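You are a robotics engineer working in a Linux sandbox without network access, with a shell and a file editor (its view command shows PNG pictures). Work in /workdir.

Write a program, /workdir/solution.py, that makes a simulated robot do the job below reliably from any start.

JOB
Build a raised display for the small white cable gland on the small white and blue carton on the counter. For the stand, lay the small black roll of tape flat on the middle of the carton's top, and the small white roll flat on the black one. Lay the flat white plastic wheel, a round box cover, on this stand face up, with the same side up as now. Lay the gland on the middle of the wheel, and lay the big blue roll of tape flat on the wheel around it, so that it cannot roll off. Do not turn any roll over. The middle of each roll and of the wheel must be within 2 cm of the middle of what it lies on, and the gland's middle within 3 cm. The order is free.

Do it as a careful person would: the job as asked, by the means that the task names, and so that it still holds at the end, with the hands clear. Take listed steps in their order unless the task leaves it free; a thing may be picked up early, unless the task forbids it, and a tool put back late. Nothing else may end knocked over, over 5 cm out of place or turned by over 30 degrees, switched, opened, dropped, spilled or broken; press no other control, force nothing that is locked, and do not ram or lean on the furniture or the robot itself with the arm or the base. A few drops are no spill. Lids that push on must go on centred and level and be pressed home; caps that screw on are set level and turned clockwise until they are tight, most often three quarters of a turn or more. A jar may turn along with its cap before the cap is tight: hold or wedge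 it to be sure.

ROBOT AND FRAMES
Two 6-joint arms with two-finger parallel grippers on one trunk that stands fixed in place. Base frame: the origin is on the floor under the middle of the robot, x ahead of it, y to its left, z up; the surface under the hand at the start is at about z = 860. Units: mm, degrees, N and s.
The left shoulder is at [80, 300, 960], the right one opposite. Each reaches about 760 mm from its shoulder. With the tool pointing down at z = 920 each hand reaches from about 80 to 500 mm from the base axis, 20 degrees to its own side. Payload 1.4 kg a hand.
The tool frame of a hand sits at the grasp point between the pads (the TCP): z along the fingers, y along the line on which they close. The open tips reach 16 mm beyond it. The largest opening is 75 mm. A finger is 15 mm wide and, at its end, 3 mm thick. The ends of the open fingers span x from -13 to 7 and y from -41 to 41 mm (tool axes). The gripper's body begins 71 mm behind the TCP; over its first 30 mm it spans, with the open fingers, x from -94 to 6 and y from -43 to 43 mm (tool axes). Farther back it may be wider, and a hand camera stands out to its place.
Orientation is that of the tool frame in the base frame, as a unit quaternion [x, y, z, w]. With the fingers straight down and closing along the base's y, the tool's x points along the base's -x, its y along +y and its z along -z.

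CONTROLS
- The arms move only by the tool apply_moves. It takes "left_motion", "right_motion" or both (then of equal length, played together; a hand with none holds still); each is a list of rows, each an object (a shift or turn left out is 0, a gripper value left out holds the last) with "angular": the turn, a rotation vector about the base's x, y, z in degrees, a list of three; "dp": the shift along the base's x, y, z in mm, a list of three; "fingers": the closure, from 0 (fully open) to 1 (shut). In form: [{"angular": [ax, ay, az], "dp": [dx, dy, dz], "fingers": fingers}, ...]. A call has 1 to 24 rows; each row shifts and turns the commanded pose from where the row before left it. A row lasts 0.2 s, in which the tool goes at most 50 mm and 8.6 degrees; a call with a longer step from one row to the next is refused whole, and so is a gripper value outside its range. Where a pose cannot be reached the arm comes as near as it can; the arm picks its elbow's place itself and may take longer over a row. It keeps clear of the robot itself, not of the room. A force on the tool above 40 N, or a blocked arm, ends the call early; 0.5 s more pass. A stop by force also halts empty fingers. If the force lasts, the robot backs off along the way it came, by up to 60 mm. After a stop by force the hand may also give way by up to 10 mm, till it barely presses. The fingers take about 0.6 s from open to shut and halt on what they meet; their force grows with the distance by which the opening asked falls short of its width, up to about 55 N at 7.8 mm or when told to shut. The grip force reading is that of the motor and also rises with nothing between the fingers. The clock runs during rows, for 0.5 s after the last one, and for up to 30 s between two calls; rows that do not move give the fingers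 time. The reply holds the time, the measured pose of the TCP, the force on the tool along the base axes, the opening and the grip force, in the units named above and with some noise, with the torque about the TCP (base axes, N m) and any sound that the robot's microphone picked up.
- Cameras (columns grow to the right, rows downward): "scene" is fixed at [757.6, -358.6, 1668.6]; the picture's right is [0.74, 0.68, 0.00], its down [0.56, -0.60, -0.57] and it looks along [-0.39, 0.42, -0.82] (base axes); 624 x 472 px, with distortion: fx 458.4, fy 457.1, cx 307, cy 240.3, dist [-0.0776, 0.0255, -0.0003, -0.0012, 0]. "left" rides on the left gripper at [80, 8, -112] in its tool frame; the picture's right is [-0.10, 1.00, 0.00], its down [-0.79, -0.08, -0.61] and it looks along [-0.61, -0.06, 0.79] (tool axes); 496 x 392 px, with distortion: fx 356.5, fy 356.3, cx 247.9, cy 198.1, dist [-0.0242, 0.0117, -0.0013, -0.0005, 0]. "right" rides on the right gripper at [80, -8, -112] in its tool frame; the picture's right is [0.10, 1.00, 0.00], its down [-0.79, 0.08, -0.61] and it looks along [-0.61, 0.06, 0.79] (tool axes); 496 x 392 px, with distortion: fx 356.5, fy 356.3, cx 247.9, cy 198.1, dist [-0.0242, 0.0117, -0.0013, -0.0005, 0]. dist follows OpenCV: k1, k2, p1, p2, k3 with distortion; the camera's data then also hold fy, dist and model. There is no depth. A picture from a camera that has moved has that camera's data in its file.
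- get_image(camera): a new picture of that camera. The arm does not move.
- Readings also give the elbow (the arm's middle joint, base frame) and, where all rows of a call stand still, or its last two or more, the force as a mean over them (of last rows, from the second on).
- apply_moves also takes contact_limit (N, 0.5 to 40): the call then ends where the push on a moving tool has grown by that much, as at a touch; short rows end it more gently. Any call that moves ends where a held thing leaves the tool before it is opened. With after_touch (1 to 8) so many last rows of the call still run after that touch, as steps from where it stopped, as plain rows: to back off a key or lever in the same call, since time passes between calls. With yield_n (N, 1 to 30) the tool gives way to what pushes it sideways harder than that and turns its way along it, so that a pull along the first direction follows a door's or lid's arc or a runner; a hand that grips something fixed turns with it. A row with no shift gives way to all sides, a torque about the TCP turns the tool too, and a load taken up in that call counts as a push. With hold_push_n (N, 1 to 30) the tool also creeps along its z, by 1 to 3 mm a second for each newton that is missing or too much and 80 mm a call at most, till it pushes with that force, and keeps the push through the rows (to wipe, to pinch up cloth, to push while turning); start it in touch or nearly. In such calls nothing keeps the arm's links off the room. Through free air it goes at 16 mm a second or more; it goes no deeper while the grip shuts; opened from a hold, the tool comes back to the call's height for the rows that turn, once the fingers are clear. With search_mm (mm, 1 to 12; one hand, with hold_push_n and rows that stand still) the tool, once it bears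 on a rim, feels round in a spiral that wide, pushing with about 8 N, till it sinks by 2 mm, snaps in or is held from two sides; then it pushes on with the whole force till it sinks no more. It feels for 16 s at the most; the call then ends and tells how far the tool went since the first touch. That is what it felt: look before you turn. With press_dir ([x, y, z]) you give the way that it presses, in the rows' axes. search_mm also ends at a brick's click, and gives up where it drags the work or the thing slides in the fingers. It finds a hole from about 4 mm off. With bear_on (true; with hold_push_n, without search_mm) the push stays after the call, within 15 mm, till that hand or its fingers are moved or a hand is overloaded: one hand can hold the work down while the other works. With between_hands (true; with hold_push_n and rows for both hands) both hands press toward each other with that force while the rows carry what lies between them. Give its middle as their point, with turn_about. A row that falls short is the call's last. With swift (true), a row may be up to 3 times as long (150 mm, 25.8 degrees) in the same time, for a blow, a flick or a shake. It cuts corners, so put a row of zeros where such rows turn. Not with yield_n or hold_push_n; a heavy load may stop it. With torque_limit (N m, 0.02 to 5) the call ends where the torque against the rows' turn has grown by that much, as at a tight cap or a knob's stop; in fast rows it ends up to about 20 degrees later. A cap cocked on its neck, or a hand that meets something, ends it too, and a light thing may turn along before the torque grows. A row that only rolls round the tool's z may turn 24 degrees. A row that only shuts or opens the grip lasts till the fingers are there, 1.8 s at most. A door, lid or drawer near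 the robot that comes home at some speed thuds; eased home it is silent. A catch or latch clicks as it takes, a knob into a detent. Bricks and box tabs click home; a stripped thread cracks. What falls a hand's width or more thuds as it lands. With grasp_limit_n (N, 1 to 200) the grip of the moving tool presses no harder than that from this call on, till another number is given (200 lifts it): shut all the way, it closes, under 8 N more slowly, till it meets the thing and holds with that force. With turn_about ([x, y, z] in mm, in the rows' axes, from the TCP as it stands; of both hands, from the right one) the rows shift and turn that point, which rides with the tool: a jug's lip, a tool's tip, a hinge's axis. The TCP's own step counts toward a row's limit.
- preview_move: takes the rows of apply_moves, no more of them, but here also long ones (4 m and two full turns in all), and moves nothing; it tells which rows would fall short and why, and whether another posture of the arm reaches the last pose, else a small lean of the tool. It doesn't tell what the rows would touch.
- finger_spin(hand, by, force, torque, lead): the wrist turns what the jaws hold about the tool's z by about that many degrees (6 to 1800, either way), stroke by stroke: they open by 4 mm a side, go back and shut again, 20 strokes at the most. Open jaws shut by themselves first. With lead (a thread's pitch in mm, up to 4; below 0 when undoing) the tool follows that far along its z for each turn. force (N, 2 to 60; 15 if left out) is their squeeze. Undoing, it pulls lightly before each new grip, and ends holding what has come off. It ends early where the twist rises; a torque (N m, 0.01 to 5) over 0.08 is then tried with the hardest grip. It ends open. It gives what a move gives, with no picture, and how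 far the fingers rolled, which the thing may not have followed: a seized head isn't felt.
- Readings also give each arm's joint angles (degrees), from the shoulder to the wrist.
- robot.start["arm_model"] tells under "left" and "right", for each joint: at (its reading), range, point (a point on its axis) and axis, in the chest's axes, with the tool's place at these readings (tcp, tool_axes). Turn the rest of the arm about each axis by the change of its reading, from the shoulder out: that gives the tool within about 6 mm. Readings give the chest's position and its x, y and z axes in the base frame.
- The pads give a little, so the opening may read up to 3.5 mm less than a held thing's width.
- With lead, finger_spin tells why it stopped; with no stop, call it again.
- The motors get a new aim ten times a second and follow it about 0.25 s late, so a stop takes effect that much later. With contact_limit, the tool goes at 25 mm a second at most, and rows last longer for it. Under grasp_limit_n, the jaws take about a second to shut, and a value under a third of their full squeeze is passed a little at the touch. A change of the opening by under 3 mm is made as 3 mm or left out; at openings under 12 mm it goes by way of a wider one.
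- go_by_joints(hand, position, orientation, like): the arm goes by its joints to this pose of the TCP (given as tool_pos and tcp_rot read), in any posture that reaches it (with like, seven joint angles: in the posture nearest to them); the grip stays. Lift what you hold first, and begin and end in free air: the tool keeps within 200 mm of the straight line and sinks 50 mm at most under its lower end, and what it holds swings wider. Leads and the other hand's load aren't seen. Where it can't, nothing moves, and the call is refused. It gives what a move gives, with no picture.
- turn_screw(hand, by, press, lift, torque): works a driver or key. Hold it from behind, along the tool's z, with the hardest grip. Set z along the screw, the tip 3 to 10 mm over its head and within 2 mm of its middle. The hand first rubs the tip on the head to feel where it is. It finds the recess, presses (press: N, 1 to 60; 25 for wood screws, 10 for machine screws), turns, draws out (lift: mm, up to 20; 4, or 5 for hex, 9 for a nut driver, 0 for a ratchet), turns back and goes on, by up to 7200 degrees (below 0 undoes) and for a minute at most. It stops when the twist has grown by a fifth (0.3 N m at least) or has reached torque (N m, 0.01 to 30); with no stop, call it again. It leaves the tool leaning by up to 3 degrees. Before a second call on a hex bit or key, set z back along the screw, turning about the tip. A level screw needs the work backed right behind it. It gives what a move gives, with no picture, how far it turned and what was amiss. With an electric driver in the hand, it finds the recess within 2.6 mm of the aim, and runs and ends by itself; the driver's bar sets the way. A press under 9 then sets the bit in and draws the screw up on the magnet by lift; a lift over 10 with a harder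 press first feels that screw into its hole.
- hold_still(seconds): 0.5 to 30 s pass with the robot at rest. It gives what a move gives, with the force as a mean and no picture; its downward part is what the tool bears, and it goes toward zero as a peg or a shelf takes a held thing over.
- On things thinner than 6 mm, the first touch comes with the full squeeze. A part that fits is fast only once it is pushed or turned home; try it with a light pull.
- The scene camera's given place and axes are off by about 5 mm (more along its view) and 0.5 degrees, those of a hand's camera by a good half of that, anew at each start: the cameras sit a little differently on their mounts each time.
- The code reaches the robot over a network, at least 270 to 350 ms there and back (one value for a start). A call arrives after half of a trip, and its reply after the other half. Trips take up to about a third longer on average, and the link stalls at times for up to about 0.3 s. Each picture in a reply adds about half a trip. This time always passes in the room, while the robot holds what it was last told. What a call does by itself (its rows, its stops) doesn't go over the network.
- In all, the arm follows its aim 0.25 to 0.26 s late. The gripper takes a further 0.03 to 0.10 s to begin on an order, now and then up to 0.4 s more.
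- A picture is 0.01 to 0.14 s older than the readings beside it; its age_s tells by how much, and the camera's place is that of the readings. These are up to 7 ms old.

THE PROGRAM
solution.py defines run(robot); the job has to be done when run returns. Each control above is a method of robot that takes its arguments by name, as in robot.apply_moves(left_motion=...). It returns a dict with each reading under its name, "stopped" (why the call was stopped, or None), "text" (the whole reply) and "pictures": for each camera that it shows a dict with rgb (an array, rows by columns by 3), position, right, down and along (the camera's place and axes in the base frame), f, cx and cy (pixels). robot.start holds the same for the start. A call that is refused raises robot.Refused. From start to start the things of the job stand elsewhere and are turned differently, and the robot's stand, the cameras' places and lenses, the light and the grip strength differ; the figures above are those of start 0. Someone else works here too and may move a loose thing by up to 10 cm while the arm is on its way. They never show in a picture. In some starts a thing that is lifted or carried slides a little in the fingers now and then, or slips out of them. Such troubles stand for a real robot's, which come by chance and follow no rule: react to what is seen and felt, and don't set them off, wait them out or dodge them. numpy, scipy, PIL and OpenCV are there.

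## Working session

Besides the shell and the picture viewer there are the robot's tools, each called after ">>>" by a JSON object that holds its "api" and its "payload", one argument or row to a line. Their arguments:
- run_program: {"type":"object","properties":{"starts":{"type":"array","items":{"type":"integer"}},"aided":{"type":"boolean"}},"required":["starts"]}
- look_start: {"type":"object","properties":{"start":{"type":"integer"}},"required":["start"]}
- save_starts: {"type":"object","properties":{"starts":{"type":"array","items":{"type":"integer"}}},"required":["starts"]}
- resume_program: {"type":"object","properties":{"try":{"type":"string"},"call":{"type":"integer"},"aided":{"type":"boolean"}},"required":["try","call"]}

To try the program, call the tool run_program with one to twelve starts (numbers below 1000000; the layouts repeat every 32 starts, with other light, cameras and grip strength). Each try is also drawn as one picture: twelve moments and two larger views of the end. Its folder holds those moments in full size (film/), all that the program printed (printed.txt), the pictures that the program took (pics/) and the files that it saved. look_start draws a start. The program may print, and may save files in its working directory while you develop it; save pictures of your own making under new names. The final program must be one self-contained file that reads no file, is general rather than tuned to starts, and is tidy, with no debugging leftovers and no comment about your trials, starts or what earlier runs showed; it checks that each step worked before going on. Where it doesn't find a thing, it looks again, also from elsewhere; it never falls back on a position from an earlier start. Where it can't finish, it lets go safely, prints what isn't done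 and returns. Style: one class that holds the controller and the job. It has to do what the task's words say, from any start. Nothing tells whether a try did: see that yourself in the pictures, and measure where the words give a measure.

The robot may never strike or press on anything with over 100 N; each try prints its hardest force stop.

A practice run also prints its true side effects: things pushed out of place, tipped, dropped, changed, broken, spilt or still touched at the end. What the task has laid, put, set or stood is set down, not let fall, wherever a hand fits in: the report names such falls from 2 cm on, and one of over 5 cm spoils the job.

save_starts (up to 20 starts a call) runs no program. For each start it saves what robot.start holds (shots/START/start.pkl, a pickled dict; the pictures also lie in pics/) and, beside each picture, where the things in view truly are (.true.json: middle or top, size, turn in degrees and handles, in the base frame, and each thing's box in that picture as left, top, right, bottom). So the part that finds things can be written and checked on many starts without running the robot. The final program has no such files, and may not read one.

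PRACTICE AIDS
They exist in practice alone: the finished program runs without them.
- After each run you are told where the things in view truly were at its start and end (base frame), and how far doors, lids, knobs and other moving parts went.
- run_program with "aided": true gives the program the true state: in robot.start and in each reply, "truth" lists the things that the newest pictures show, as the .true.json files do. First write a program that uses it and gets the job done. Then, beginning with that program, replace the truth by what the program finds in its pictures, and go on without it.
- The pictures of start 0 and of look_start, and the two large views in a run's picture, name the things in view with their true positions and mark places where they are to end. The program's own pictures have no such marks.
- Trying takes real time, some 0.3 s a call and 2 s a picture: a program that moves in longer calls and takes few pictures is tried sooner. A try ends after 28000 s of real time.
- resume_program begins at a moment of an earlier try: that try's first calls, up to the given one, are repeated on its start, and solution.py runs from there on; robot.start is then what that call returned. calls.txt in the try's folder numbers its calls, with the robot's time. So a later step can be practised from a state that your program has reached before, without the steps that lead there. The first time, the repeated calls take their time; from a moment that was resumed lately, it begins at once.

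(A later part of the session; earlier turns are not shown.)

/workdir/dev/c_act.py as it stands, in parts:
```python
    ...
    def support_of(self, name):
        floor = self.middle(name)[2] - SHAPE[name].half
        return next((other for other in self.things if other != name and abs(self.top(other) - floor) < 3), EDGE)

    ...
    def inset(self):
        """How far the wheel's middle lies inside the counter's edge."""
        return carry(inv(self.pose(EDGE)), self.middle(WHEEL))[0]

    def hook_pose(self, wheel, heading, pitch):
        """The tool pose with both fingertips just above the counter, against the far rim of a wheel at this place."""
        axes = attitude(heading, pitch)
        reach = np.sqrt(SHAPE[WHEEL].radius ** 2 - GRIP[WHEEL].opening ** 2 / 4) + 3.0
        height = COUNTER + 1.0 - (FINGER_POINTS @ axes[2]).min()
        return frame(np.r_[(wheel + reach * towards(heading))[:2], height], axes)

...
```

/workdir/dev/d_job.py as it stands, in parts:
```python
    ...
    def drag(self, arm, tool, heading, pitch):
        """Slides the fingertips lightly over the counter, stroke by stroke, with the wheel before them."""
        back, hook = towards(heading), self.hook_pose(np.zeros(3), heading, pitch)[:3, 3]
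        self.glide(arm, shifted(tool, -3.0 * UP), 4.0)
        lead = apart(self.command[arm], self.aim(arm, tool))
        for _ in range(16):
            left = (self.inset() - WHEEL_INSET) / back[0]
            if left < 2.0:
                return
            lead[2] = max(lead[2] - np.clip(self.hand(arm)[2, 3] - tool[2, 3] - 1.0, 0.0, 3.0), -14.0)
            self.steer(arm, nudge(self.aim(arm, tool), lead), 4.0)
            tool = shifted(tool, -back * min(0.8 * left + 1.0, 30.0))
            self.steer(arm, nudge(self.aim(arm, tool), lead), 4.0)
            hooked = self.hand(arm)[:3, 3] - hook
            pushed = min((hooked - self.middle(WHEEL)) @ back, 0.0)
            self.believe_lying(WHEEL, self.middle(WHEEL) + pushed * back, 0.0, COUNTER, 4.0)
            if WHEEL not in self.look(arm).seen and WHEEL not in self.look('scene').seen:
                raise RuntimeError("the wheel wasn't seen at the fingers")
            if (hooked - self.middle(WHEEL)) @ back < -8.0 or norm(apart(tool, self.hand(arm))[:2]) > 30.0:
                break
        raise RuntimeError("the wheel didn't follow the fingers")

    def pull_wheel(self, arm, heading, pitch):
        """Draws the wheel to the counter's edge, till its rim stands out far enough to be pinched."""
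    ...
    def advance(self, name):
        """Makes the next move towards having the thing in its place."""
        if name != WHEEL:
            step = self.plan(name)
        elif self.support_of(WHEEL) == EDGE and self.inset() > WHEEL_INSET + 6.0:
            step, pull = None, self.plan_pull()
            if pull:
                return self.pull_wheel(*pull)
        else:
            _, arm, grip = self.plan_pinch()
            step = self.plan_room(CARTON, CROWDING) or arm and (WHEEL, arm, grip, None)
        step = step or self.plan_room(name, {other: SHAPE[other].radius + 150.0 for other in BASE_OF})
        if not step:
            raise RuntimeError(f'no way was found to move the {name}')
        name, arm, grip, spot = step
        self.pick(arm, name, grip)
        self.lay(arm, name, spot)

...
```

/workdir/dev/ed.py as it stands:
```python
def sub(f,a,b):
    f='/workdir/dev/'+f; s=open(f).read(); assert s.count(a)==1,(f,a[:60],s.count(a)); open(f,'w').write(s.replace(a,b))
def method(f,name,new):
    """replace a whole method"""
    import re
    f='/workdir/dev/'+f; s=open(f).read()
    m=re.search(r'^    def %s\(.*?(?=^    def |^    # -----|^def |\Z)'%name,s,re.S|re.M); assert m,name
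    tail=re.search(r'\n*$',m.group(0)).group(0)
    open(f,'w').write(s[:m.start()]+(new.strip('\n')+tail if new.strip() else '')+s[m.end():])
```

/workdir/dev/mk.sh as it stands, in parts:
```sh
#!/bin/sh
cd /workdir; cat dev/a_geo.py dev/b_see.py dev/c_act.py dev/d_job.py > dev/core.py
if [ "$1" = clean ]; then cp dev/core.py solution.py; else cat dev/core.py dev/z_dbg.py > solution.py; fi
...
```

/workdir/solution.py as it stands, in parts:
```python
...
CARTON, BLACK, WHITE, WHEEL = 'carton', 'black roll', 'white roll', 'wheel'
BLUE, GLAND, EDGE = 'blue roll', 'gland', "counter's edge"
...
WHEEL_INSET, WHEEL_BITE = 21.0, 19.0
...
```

View /workdir/runs/022_start69/film.png

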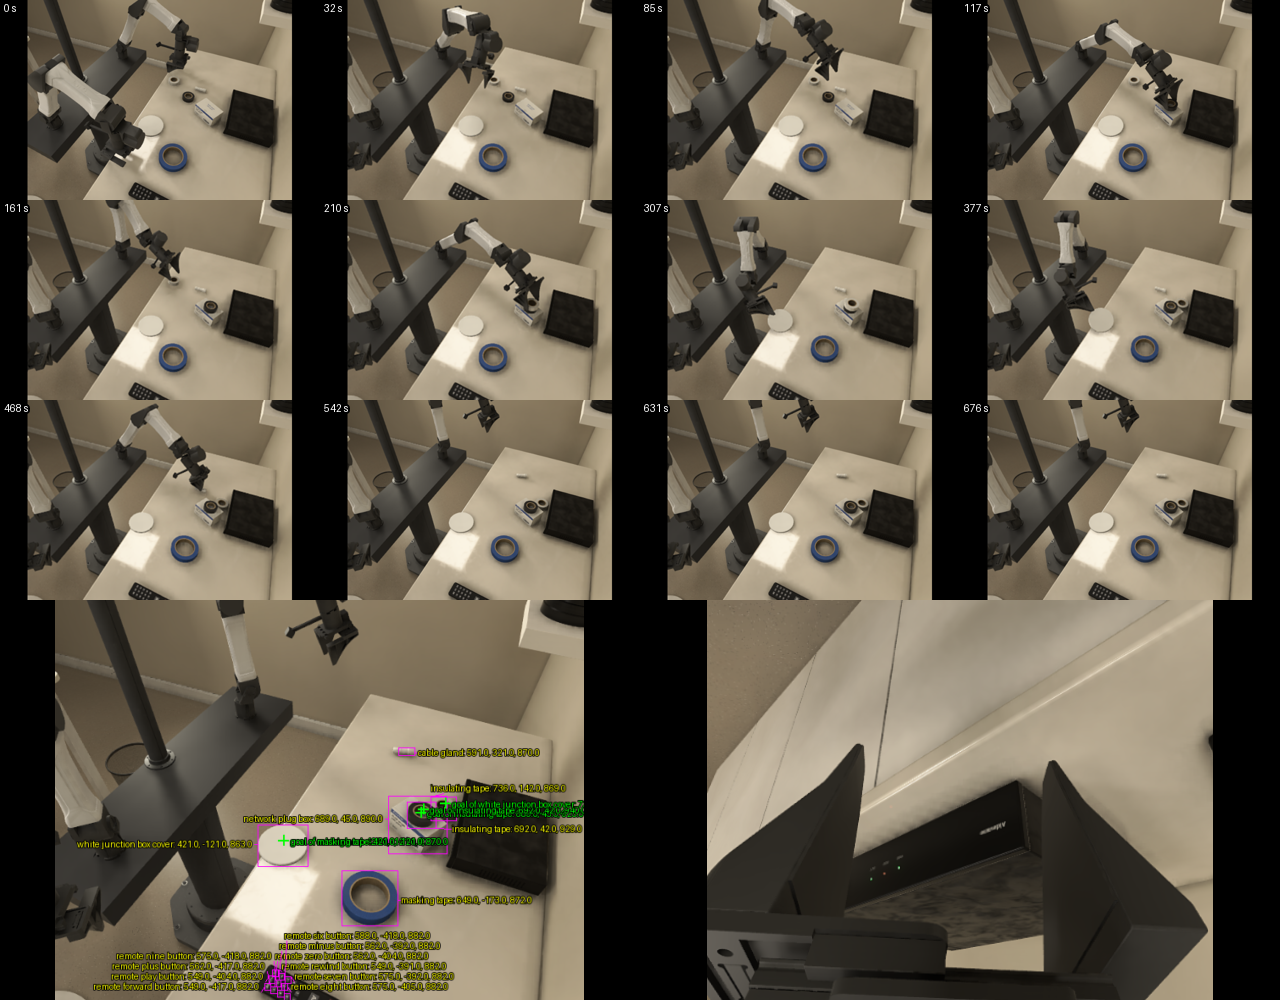

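```bash
cd /workdir; grep -n "" runs/022_start64/detail.txt | sed -n '/PULL c114/,/PICK c143/p' | cut -c1-220 | head -80; cat dev/z_dbg.py
```

```text
53:PULL c114 ('right', 0, 72) inset 80 edge [368.5   0.  860. ] 0.2567704834983147
54:     settle z913 [-1.8  0.3  5.3] n2 [-0.2 -0.3 -0.1  0.3  0.1  0. ] lead[ 2.3  0.4 -6.1]
55:  #24 c119 r bu+.79/.5(-20,-1,0) wh+.95/.4(-21,-3,1) 0.2s
56:     settle z887 [ 1.9 -0.9  2.4] n1 [ 0.8 -0.6 -1.4 -0.2 -0.2 -0.2] lead[ 0.1  1.8 -6.5]
57:       drag [ 514.7 -123.1  879.5] lead [ -1.1   2.2 -10.9] inset 80
58:       drag [ 514.7 -123.1  879.4] lead [ -1.1   2.2 -11.2] inset 80
59:       drag [ 508.6 -121.2  879.6] lead [-24.9   0.5 -11.9] inset 80
60:  #25 c125 r bu+.81/.4(-20,-1,0) wh+.94/.5(-22,-2,1) 0.3s
61:       drag [ 507.6 -123.5  879.7] lead [-23.9   2.7 -12.8] inset 79
62:       drag [ 478.8 -120.2  879.9] lead [-25.2  -0.4 -13. ] inset 79
63:  #26 c128 r bu+.85/.4(-20,-1,0) wh+.90/.6(-22,-3,1) 0.3s
64:       drag [ 478.4 -120.7  879.8] lead [-24.8  -0.2 -13.7] inset 58
65:       drag [ 451.5 -119.2  880. ] lead [-27.9  -1.4 -13.9] inset 58
66:  #27 c131 r bu+.83/.4(-20,-2,0) wh+.90/.6(-23,-3,1) 0.3s
67:       drag [ 451.2 -119.2  880.1] lead [-27.6  -1.6 -15. ] inset 31
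68:       drag [ 443.9 -118.9  880.1] lead [-29.3  -1.8 -15.1] inset 31
69:  #28 c134 r bu+.83/.4(-21,-2,0) wh+.91/.6(-24,-3,1) 0.3s
70:       drag [ 443.5 -118.7  880.5] lead [-28.9  -2.1 -16.9] inset 23
71:       drag [ 442.4 -118.8  880.4] lead [-30.6  -1.9 -16.8] inset 23
72:  #29 c137 r bu+.80/.4(-21,-2,0) wh+.82/.6(-24,-3,1) 0.2s
73:Setback: the wheel didn't follow the fingers.
74:  #30 c142 s ed-.81/.6 bu+.83/1.0(-20,-2,0) bk+.71/.4(-21,-1,0) ca+.75/.9(-21,-1,-0) wt+.73/1.0(-21,-1,1) wh+.76/.8(-21,-3,0) gl+.66/.8(-29,-1,-1) 0.4s
75:   obst [([819, 109], [155, 79, 70])]
76:   pinch (np.float64(2.780783529395622), 'right') inset 20
77:PICK c143 t265 gland left at [588.8 199.3 869.5] h-0 p45


import pickle, time, copy, traceback
import builtins
_out = open('detail.txt', 'w', buffering=1)
def print(*a, **k):
    builtins.print(*a, file=_out)
    if str(a[0]).startswith(('Setback', 'Not done', 'Done', 'end t', 'Traceback')): builtins.print(*a)
np.set_printoptions(precision=1, suppress=True, linewidth=220)
SHORT = {CARTON: 'ca', BLACK: 'bk', WHITE: 'wt', WHEEL: 'wh', BLUE: 'bu', GLAND: 'gl', EDGE: 'ed', 'left': 'fi', 'right': 'fi'}
class Tap:
    def __init__(s, r): s.r = r; s.start = r.start; s.Refused = r.Refused; s.last = None; s.t = 0; s.calls = 0; s.truth = r.start.get('truth')
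    def __getattr__(s, k):
        def f(**kw):
            o = getattr(s.r, k)(**kw); s.calls += 1; s.t = o.get('time_s', s.t)
            if k == 'get_image': s.last = o['pictures'][kw['camera']]; s.truth = o.get('truth')
            if k == 'preview_move' and 'fall short' in o['text']: print('    preview:', o['text'][:160].replace('\n', ' '))
            if k == 'apply_moves':
                odd = [l for l in o['text'].split('\n') if not l.startswith(('left_', 'right_', 'chest', 'time_s')) and 'joints allow' not in l and 'so far' not in l]
                if odd: print('    !!', s.calls, odd)
            return o
        return f
class Debug(DisplayBuilder):
    log = []; fits = {}
    def true_of(s, n):
        T = s.robot.truth
        if not T or n == EDGE: return None
        key = {CARTON: 'network plug box', BLUE: 'masking tape', WHEEL: 'white junction box cover', GLAND: 'cable gland'}.get(n, 'insulating tape')
        c = [np.array(t['centre'], float) for t in T if t['name'] == key]
        if not c: return None
        c = min(c, key=lambda c: norm(c - s.middle(n)))
        nut = [np.array(t['centre'], float) for t in T if t['name'] == 'gland nut']
        if n == GLAND and nut: c = c + (nut[0] - c) * 7.5 / 30
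        return c
    def fit(s, view, name):
        f = super().fit(view, name)
        if f and f.score > (s.fits.get(name) or (-9,))[0]: s.fits[name] = (f.score, f.share)
        return f
    def follow(s, view, name):
        s.fits.pop(name, None)
        r = super().follow(view, name); s.done[name] = s.fits.get(name); return r
    def look(s, camera):
        s.done = {}; s.fits.clear(); pre = copy.deepcopy({k: v for k, v in s.__dict__.items() if k not in ('robot', 'done')}); t0 = time.process_time()
        v = super().look(camera)
        s.log.append((camera, s.robot.last, pre, s.robot.truth)); out = []
        for n in SEARCH_ORDER:
            f = s.done.get(n) or (s.fits.get(n) if n in v.seen else None)
            if f or n in v.seen:
                t = s.true_of(n) if n in s.things else None
                out.append(SHORT[n] + ('+' if n in v.seen else '-') + (f'{f[0]:.2f}/{f[1]:.1f}'.replace('0.', '.') if f else '') + ('' if t is None or n not in v.seen else '(%.0f,%.0f,%.0f)' % tuple(s.middle(n) - t)))
        print(f'  #{len(s.log)-1} c{s.robot.calls} {camera[0]}', *out, f'{time.process_time()-t0:.1f}s'); return v
    def settle(s, arm, pose, **k):
        c = s.robot.calls; e0 = apart(s.hand(arm), pose)[:3]; r = super().settle(arm, pose, **k)
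        print(f'     settle z{pose[2,3]:.0f} {e0} n{s.robot.calls-c} {apart(s.hand(arm), pose)} lead{apart(s.command[arm], s.reading[arm])[:3]}'); return r
    def pick(s, arm, name, grip):
        T = s.pose(name) @ grip; print(f'PICK c{s.robot.calls} t{s.robot.t:.0f} {name} {arm} at {s.middle(name)} h{bearing(T[:,2]):.0f} p{-np.degrees(np.arcsin(T[2,2])):.0f}')
        r = super().pick(arm, name, grip); print('     gap', s.gap[arm], 'grip', s.grip_on(name)[:3, 3]); return r
    def touch_down(s, arm, pose):
        c = s.robot.calls; r = super().touch_down(arm, pose); print(f'     touch n{s.robot.calls-c} {apart(s.hand(arm), pose)} lead{apart(s.command[arm], s.reading[arm])[:3]}'); return r
    def check_load(s, arm, name):
        r = super().check_load(arm, name); print('     load', s.gap[arm], s.state[s.slot[name]], 'sd', np.sqrt(np.diag(s.cover)[s.slot[name]])); return r
    def release(s, arm, name, floor):
        T = s.hand(arm); print(f'RELEASE c{s.robot.calls} {name} at {s.middle(name)} h{bearing(T[:,2]):.0f} p{-np.degrees(np.arcsin(T[2,2])):.0f}'); super().release(arm, name, floor)
    def plan_pull(s):
        r = super().plan_pull(); print(f'PULL c{s.robot.calls}', r, 'inset %.0f' % s.inset(), 'edge', s.middle(EDGE), bearing(s.pose(EDGE)[:, 0])); return r
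    def steer(s, arm, command, speed, **k):
        super().steer(arm, command, speed, **k)
        if s.dragging: print('       drag', s.hand(arm)[:3, 3], 'lead', apart(s.command[arm], s.reading[arm])[:3], 'inset %.0f' % s.inset())
    dragging = False
    def drag(s, *a):
        s.dragging = True
        try: super().drag(*a)
        finally: s.dragging = False
    def plan_pinch(s):
        r = super().plan_pinch(); print('   pinch', r[:2], 'inset %.0f' % s.inset()); return r
    def map_obstacles(s, v):
        super().map_obstacles(v); print('   obst', [(inv(o[1])[:2, 3].astype(int).tolist(), np.array(o[2]).astype(int).tolist()) for o in s.obstacles])
def run(robot):
    b = Debug(Tap(robot))
    try: b.build()
    except Exception: print('Traceback', traceback.format_exc()[-900:])
    finally:
        plain = lambda pre: {**pre, 'things': {n: vars(t) for n, t in pre['things'].items()}}
        pickle.dump([(c, p, plain(pre), t) for c, p, pre, t in b.log], open('log.pkl', 'wb'))
        print('end t%.0f calls %d cpu %.0f' % (b.robot.t, b.robot.calls, time.process_time()))
```

```bash
cd /workdir/dev; python - <<'E'
from ed import *
sub('d_job.py', """                break
        raise RuntimeError("the wheel didn't follow the fingers")
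""", """                break
        if not self.overhanging():
            raise RuntimeError("the wheel didn't follow the fingers")
""")
sub('d_job.py', "elif self.support_of(WHEEL) == EDGE and self.inset() > WHEEL_INSET + 6.0:", "elif self.support_of(WHEEL) == EDGE and not self.overhanging():")
sub('c_act.py', """    def hook_pose(self""", """    def overhanging(self):
        return self.inset() < WHEEL_INSET + 6.0

    def hook_pose(self""")
E
cd ..; cat dev/mk.sh; dev/mk.sh clean; wc solution.py; grep -n "Debug\|DROP\|pickle" solution.py; python -c "import solution"; tail -5 solution.py
```

```text
#!/bin/sh
cd /workdir; cat dev/a_geo.py dev/b_see.py dev/c_act.py dev/d_job.py > dev/core.py
if [ "$1" = clean ]; then cp dev/core.py solution.py; else cat dev/core.py dev/z_dbg.py > solution.py; fi
python -c "import ast;ast.parse(open('/workdir/solution.py').read())" && wc -l solution.py
1445 solution.py
 1445  9935 80275 solution.py
            print('Done. Off the middle: ' + ', '.join(f'{name} {self.offset(name):.0f} mm' for name in BASE_OF) + '.')


def run(robot):
    DisplayBuilder(robot).build()
```

>>> {"api": "run_program", "payload": {
  "starts": [100,101,102,103,104,105]
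}}

```text
start 100: the program ran to its end; ended at 629 s after 341 calls; force stops 0; side effects: none; picture: runs/023_start100/film.png
truly, at the start (base frame, mm): insulating tape middle [538.0, 39.0, 869.0], turned 107.0 degrees; network plug box middle [658.0, 7.0, 890.0], turned 133.0 degrees; insulating tape middle [543.0, 160.0, 869.0], turned 78.0 degrees; white junction box cover middle [470.0, -70.0, 863.0], turned -90.0 degrees; cable gland middle [618.0, 250.0, 870.0], turned -91.0 degrees; masking tape middle [653.0, -215.0, 872.0], turned -98.0 degrees; gland nut middle [588.0, 251.0, 868.0], turned -91.0 degrees; remote control middle [605.0, -356.0, 871.0], turned -92.0 degrees; remote all views button middle [630.0, -357.0, 882.0], slid to -0.0 (shut 0.0, open 2.0); left cupboard left door middle [421.0, 393.0, 448.0], turned to 0.0 degrees (shut 0.0, open 95.0)
truly, at the end (base frame, mm): insulating tape middle [662.0, 6.0, 929.0], turned 109.0 degrees; network plug box middle [658.0, 7.0, 890.0], turned 133.0 degrees; white junction box cover middle [658.0, 5.0, 961.0], turned -73.0 degrees; cable gland middle [673.0, 0.0, 974.0], turned -115.0 degrees; masking tape middle [660.0, 6.0, 977.0], turned -67.0 degrees; first dome camera eyeball middle [-68.0, -652.0, 994.0], turned to 40.0 degrees (shut 0.0, open 75.0); first dome camera hood middle [-68.0, -652.0, 994.0], turned -90.0 degrees; first dome camera middle [-68.0, -652.0, 953.0], turned -90.0 degrees; first camera lead middle [-110.0, -514.0, 948.0]; second camera power socket middle [-24.0, -784.0, 950.0], turned -160.0 degrees; remote control middle [605.0, -356.0, 871.0], turned -92.0 degrees; remote all views button middle [630.0, -357.0, 882.0], slid to -0.0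 (shut 0.0, open 2.0); second camera network tail middle [-32.0, -820.0, 951.0]; first camera lead splitter middle [-178.0, -461.0, 950.0], turned -75.0 degrees
truly, parts that move: remote all views button slides from 0 (shut) to 2 (open) mm: -0 at the start, -0 to -0 on the way, -0 at the end; left cupboard left door turns from 0 (shut) to 95 (open) degrees: 0 at the start, 0 to 0 on the way, 0 at the end; first dome camera eyeball turns from 0 (shut) to 75 (open) degrees: 40 at the start, 40 to 40 on the way, 40 at the end; first dome camera lens barrel turns from -175 (shut) to 175 (open) degrees: -0 at the start, -0 to -0 on the way, -0 at the end; remote play button slides from 0 (shut) to 1 (open) mm: -0 at the start, -0 to -0 on the way, -0 at the end; remote plus button slides from 0 (shut) to 1 (open) mm: -0 at the start, -0 to -0 on the way, -0 at the end; remote rewind button slides from 0 (shut) to 1 (open) mm: -0 at the start, -0 to -0 on the way, -0 at the end; remote zero button slides from 0 (shut) to 1 (open) mm: -0 at the start, -0 to -0 on the way, -0 at the end
Done. Off the middle: black roll 5 mm, white roll 1 mm, wheel 4 mm, blue roll 2 mm, gland 8 mm.

start 101: the program ran to its end; ended at 607 s after 318 calls; force stops 0; side effects: none; picture: runs/023_start101/film.png
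truly, at the start (base frame, mm): insulating tape middle [568.0, 118.0, 869.0], turned -32.0 degrees; network plug box middle [689.0, 45.0, 890.0], turned -29.0 degrees; insulating tape middle [454.0, 205.0, 869.0], turned 36.0 degrees; white junction box cover middle [470.0, -120.0, 863.0], turned -90.0 degrees; cable gland middle [618.0, 200.0, 870.0], turned -91.0 degrees; masking tape middle [620.0, -229.0, 872.0], turned 83.0 degrees; remote rewind button middle [549.0, -391.0, 882.0], slid to -0.0 (shut 0.0, open 1.0); remote play button middle [549.0, -404.0, 882.0], slid to -0.0 (shut 0.0, open 1.0); remote minus button middle [562.0, -392.0, 882.0], slid to -0.0 (shut 0.0, open 1.0); remote forward button middle [549.0, -417.0, 882.0], slid to -0.0 (shut 0.0, open 1.0); remote zero button middle [562.0, -404.0, 882.0], slid to -0.0 (shut 0.0, open 1.0); remote seven button middle [575.0, -392.0, 882.0], slid to -0.0 (shut 0.0, open 1.0); remote plus button middle [562.0, -417.0, 882.0], slid to -0.0 (shut 0.0, open 1.0); remote eight button middle [575.0, -405.0, 882.0], slid to -0.0 (shut 0.0, open 1.0); remote four button middle [588.0, -392.0, 882.0], slid to -0.0 (shut 0.0, open 1.0); gland nut middle [588.0, 201.0, 868.0], turned -91.0 degrees
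truly, at the end (base frame, mm): insulating tape middle [691.0, 45.0, 929.0], turned -52.0 degrees; network plug box middle [689.0, 45.0, 890.0], turned -29.0 degrees; white junction box cover middle [691.0, 47.0, 961.0], turned -61.0 degrees; cable gland middle [702.0, 38.0, 974.0], turned -113.0 degrees; masking tape middle [691.0, 44.0, 977.0], turned 125.0 degrees; remote forward button middle [549.0, -417.0, 882.0], slid to -0.0 (shut 0.0, open 1.0); remote play button middle [549.0, -404.0, 882.0], slid to -0.0 (shut 0.0, open 1.0); remote rewind button middle [549.0, -391.0, 882.0], slid to -0.0 (shut 0.0, open 1.0); remote plus button middle [562.0, -417.0, 882.0], slid to -0.0 (shut 0.0, open 1.0); remote zero button middle [562.0, -404.0, 882.0], slid to -0.0 (shut 0.0, open 1.0); remote minus button middle [562.0, -392.0, 882.0], slid to -0.0 (shut 0.0, open 1.0); remote nine button middle [575.0, -418.0, 882.0], slid to -0.0 (shut 0.0, open 1.0); remote eight button middle [575.0, -405.0, 882.0], slid to -0.0 (shut 0.0, open 1.0); remote seven button middle [575.0, -392.0, 882.0], slid to -0.0 (shut 0.0, open 1.0); remote six button middle [588.0, -418.0, 882.0], slid to -0.0 (shut 0.0, open 1.0); remote five button middle [588.0, -405.0, 882.0], slid to -0.0 (shut 0.0, open 1.0)
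truly, parts that move: remote rewind button slides from 0 (shut) to 1 (open) mm: -0 at the start, -0 to -0 on the way, -0 at the end; remote play button slides from 0 (shut) to 1 (open) mm: -0 at the start, -0 to -0 on the way, -0 at the end; remote minus button slides from 0 (shut) to 1 (open) mm: -0 at the start, -0 to -0 on the way, -0 at the end; remote forward button slides from 0 (shut) to 1 (open) mm: -0 at the start, -0 to -0 on the way, -0 at the end; remote zero button slides from 0 (shut) to 1 (open) mm: -0 at the start, -0 to -0 on the way, -0 at the end; remote seven button slides from 0 (shut) to 1 (open) mm: -0 at the start, -0 to -0 on the way, -0 at the end; remote plus button slides from 0 (shut) to 1 (open) mm: -0 at the start, -0 to -0 on the way, -0 at the end; remote eight button slides from 0 (shut) to 1 (open) mm: -0 at the start, -0 to -0 on the way, -0 at the end
Done. Off the middle: black roll 2 mm, white roll 1 mm, wheel 2 mm, blue roll 3 mm, gland 7 mm.

start 102: the program ran to its end; ended at 506 s after 266 calls; force stops 0; side effects: none; picture: runs/023_start102/film.png
truly, at the start (base frame, mm): insulating tape middle [435.0, 122.0, 869.0], turned 2.0 degrees; network plug box middle [577.0, 100.0, 890.0], turned 38.0 degrees; insulating tape middle [453.0, 279.0, 869.0], turned -118.0 degrees; white junction box cover middle [420.0, -70.0, 863.0], turned -90.0 degrees; cable gland middle [568.0, 250.0, 870.0], turned -91.0 degrees; masking tape middle [646.0, -177.0, 872.0], turned 169.0 degrees; remote rewind button middle [499.0, -341.0, 882.0], slid to -0.0 (shut 0.0, open 1.0); remote play button middle [499.0, -354.0, 882.0], slid to -0.0 (shut 0.0, open 1.0); remote forward button middle [499.0, -367.0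, 882.0], slid to -0.0 (shut 0.0, open 1.0); remote minus button middle [512.0, -342.0, 882.0], slid to -0.0 (shut 0.0, open 1.0); remote zero button middle [512.0, -354.0, 882.0], slid to -0.0 (shut 0.0, open 1.0); remote plus button middle [512.0, -367.0, 882.0], slid to -0.0 (shut 0.0, open 1.0); remote seven button middle [525.0, -342.0, 882.0], slid to -0.0 (shut 0.0, open 1.0); remote eight button middle [525.0, -355.0, 882.0], slid to -0.0 (shut 0.0, open 1.0); remote nine button middle [525.0, -368.0, 882.0], slid to -0.0 (shut 0.0, open 1.0); remote four button middle [538.0, -342.0, 882.0], slid to -0.0 (shut 0.0, open 1.0)
truly, at the end (base frame, mm): network plug box middle [577.0, 100.0, 890.0], turned 38.0 degrees; white junction box cover middle [579.0, 102.0, 961.0], turned -51.0 degrees; cable gland middle [586.0, 97.0, 974.0], turned -112.0 degrees; masking tape middle [578.0, 101.0, 977.0], turned -162.0 degrees; remote forward button middle [499.0, -367.0, 882.0], slid to -0.0 (shut 0.0, open 1.0); remote play button middle [499.0, -354.0, 882.0], slid to -0.0 (shut 0.0, open 1.0); remote plus button middle [512.0, -367.0, 882.0], slid to -0.0 (shut 0.0, open 1.0); remote rewind button middle [499.0, -341.0, 882.0], slid to -0.0 (shut 0.0, open 1.0); remote zero button middle [512.0, -354.0, 882.0], slid to -0.0 (shut 0.0, open 1.0); remote nine button middle [525.0, -368.0, 882.0], slid to -0.0 (shut 0.0, open 1.0); remote minus button middle [512.0, -342.0, 882.0], slid to -0.0 (shut 0.0, open 1.0); remote eight button middle [525.0, -355.0, 882.0], slid to -0.0 (shut 0.0, open 1.0); remote six button middle [538.0, -368.0, 882.0], slid to -0.0 (shut 0.0, open 1.0); remote seven button middle [525.0, -342.0, 882.0], slid to -0.0 (shut 0.0, open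 1.0); remote five button middle [538.0, -355.0, 882.0], slid to -0.0 (shut 0.0, open 1.0); remote three button middle [551.0, -369.0, 882.0], slid to -0.0 (shut 0.0, open 1.0)
truly, parts that move: remote rewind button slides from 0 (shut) to 1 (open) mm: -0 at the start, -0 to -0 on the way, -0 at the end; remote play button slides from 0 (shut) to 1 (open) mm: -0 at the start, -0 to -0 on the way, -0 at the end; remote forward button slides from 0 (shut) to 1 (open) mm: -0 at the start, -0 to -0 on the way, -0 at the end; remote minus button slides from 0 (shut) to 1 (open) mm: -0 at the start, -0 to -0 on the way, -0 at the end; remote zero button slides from 0 (shut) to 1 (open) mm: -0 at the start, -0 to -0 on the way, -0 at the end; remote plus button slides from 0 (shut) to 1 (open) mm: -0 at the start, -0 to -0 on the way, -0 at the end; remote seven button slides from 0 (shut) to 1 (open) mm: -0 at the start, -0 to -0 on the way, -0 at the end; remote eight button slides from 0 (shut) to 1 (open) mm: -0 at the start, -0 to -0 on the way, -0 at the end
Setback: the black roll wasn't where it had been seen.
Setback: the white roll slipped out of the fingers.
Done. Off the middle: black roll 3 mm, white roll 3 mm, wheel 5 mm, blue roll 1 mm, gland 1 mm.

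start 103: the program ran to its end; ended at 574 s after 309 calls; force stops 0; side effects: none; picture: runs/023_start103/film.png
truly, at the start (base frame, mm): insulating tape middle [541.0, 101.0, 869.0], turned 124.0 degrees; network plug box middle [693.0, 77.0, 890.0], turned 34.0 degrees; insulating tape middle [526.0, 225.0, 869.0], turned -67.0 degrees; white junction box cover middle [470.0, -70.0, 863.0], turned -90.0 degrees; cable gland middle [618.0, 250.0, 870.0], turned -91.0 degrees; masking tape middle [659.0, -182.0, 872.0], turned 5.0 degrees; gland nut middle [588.0, 251.0, 868.0], turned -91.0 degrees; remote control middle [605.0, -356.0, 871.0], turned -92.0 degrees; left cupboard left door middle [421.0, 393.0, 448.0], turned to 0.0 degrees (shut 0.0, open 95.0)
truly, at the end (base frame, mm): insulating tape middle [694.0, 78.0, 929.0], turned 127.0 degrees; network plug box middle [693.0, 77.0, 890.0], turned 34.0 degrees; white junction box cover middle [694.0, 75.0, 961.0], turned -73.0 degrees; cable gland middle [709.0, 67.0, 974.0], turned -110.0 degrees; masking tape middle [697.0, 73.0, 977.0], turned 26.0 degrees; remote control middle [605.0, -356.0, 871.0], turned -92.0 degrees
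truly, parts that move: left cupboard left door turns from 0 (shut) to 95 (open) degrees: 0 at the start, 0 to 0 on the way, 0 at the end; remote all views button slides from 0 (shut) to 2 (open) mm: -0 at the start, -0 to -0 on the way, -0 at the end; remote forward button slides from 0 (shut) to 1 (open) mm: -0 at the start, -0 to -0 on the way, -0 at the end; remote seven button slides from 0 (shut) to 1 (open) mm: -0 at the start, -0 to -0 on the way, -0 at the end; remote four button slides from 0 (shut) to 1 (open) mm: -0 at the start, -0 to -0 on the way, -0 at the end; remote one button slides from 0 (shut) to 1 (open) mm: -0 at the start, -0 to -0 on the way, -0 at the end; left cupboard right door turns from 0 (shut) to 95 (open) degrees: 0 at the start, 0 to 0 on the way, 0 at the end; remote rewind button slides from 0 (shut) to 1 (open) mm: -0 at the start, -0 to -0 on the way, -0 at the end
Done. Off the middle: black roll 1 mm, white roll 2 mm, wheel 2 mm, blue roll 4 mm, gland 10 mm.

start 104: the program ran to its end; ended at 482 s after 250 calls; force stops 0; side effects: none; picture: runs/023_start104/film.png
truly, at the start (base frame, mm): insulating tape middle [453.0, -33.0, 869.0], turned -171.0 degrees; network plug box middle [642.0, -59.0, 890.0], turned -139.0 degrees; insulating tape middle [449.0, 78.0, 869.0], turned -77.0 degrees; white junction box cover middle [420.0, -270.0, 863.0], turned -90.0 degrees; cable gland middle [568.0, 50.0, 870.0], turned -91.0 degrees; masking tape middle [582.0, -277.0, 872.0], turned 5.0 degrees; gland nut middle [538.0, 51.0, 868.0], turned -91.0 degrees; remote control middle [555.0, -556.0, 871.0], turned -92.0 degrees; remote all views button middle [580.0, -557.0, 882.0], slid to -0.0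 (shut 0.0, open 2.0); remote power button middle [610.0, -547.0, 882.0], slid to -0.0 (shut 0.0, open 2.0); remote view button middle [610.0, -569.0, 882.0], slid to -0.0 (shut 0.0, open 2.0); left cupboard right door middle [372.0, -264.0, 448.0], turned to 0.0 degrees (shut 0.0, open 95.0)
truly, at the end (base frame, mm): insulating tape middle [642.0, -59.0, 929.0], turned -179.0 degrees; network plug box middle [642.0, -59.0, 890.0], turned -139.0 degrees; insulating tape middle [648.0, -59.0, 948.0], turned -99.0 degrees; white junction box cover middle [646.0, -58.0, 961.0], turned -106.0 degrees; cable gland middle [657.0, -53.0, 974.0], turned -68.0 degrees; masking tape middle [647.0, -57.0, 977.0], turned 44.0 degrees; remote rewind button middle [499.0, -541.0, 882.0], slid to -0.0 (shut 0.0, open 1.0); remote play button middle [499.0, -554.0, 882.0], slid to -0.0 (shut 0.0, open 1.0); remote forward button middle [499.0, -567.0, 882.0], slid to -0.0 (shut 0.0, open 1.0); remote minus button middle [512.0, -542.0, 882.0], slid to -0.0 (shut 0.0, open 1.0); remote zero button middle [512.0, -554.0, 882.0], slid to -0.0 (shut 0.0, open 1.0); remote plus button middle [512.0, -567.0, 882.0], slid to -0.0 (shut 0.0, open 1.0); remote seven button middle [525.0, -542.0, 882.0], slid to -0.0 (shut 0.0, open 1.0); remote eight button middle [525.0, -555.0, 882.0], slid to -0.0 (shut 0.0, open 1.0); remote nine button middle [525.0, -568.0, 882.0], slid to -0.0 (shut 0.0, open 1.0); remote four button middle [538.0, -542.0, 882.0], slid to -0.0 (shut 0.0, open 1.0)
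truly, parts that move: remote all views button slides from 0 (shut) to 2 (open) mm: -0 at the start, -0 to -0 on the way, -0 at the end; remote power button slides from 0 (shut) to 2 (open) mm: -0 at the start, -0 to -0 on the way, -0 at the end; remote view button slides from 0 (shut) to 2 (open) mm: -0 at the start, -0 to -0 on the way, -0 at the end; left cupboard right door turns from 0 (shut) to 95 (open) degrees: 0 at the start, 0 to 0 on the way, 0 at the end; remote rewind button slides from 0 (shut) to 1 (open) mm: -0 at the start, -0 to -0 on the way, -0 at the end; remote play button slides from 0 (shut) to 1 (open) mm: -0 at the start, -0 to -0 on the way, -0 at the end; remote forward button slides from 0 (shut) to 1 (open) mm: -0 at the start, -0 to -0 on the way, -0 at the end; remote minus button slides from 0 (shut) to 1 (open) mm: -0 at the start, -0 to -0 on the way, -0 at the end
Done. Off the middle: black roll 0 mm, white roll 5 mm, wheel 2 mm, blue roll 2 mm, gland 4 mm.

start 105: the program ran to its end; ended at 438 s after 231 calls; force stops 0; side effects: none; picture: runs/023_start105/film.png
truly, at the start (base frame, mm): insulating tape middle [436.0, 62.0, 869.0], turned -13.0 degrees; network plug box middle [577.0, 35.0, 890.0], turned -133.0 degrees; insulating tape middle [512.0, 231.0, 869.0], turned 171.0 degrees; white junction box cover middle [470.0, -120.0, 863.0], turned -90.0 degrees; cable gland middle [618.0, 200.0, 870.0], turned -91.0 degrees; masking tape middle [733.0, -221.0, 872.0], turned -22.0 degrees; gland nut middle [588.0, 201.0, 868.0], turned -91.0 degrees; remote control middle [605.0, -406.0, 871.0], turned -92.0 degrees; remote power button middle [660.0, -397.0, 882.0], slid to -0.0 (shut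 0.0, open 2.0); left cupboard left door middle [422.0, 342.0, 448.0], turned to 0.0 degrees (shut 0.0, open 95.0)
truly, at the end (base frame, mm): network plug box middle [577.0, 35.0, 890.0], turned -133.0 degrees; white junction box cover middle [583.0, 36.0, 961.0], turned -55.0 degrees; cable gland middle [592.0, 36.0, 974.0], turned -118.0 degrees; masking tape middle [584.0, 41.0, 977.0], turned 25.0 degrees; remote control middle [605.0, -406.0, 871.0], turned -92.0 degrees; remote power button middle [660.0, -397.0, 882.0], slid to -0.0 (shut 0.0, open 2.0)
truly, parts that move: remote power button slides from 0 (shut) to 2 (open) mm: -0 at the start, -0 to -0 on the way, -0 at the end; left cupboard left door turns from 0 (shut) to 95 (open) degrees: 0 at the start, 0 to 0 on the way, 0 at the end; remote all views button slides from 0 (shut) to 2 (open) mm: -0 at the start, -0 to -0 on the way, -0 at the end; remote view button slides from 0 (shut) to 2 (open) mm: -0 at the start, -0 to -0 on the way, -0 at the end; left cupboard right door turns from 0 (shut) to 95 (open) degrees: 0 at the start, 0 to 0 on the way, 0 at the end
Done. Off the middle: black roll 3 mm, white roll 3 mm, wheel 4 mm, blue roll 4 mm, gland 3 mm.
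```

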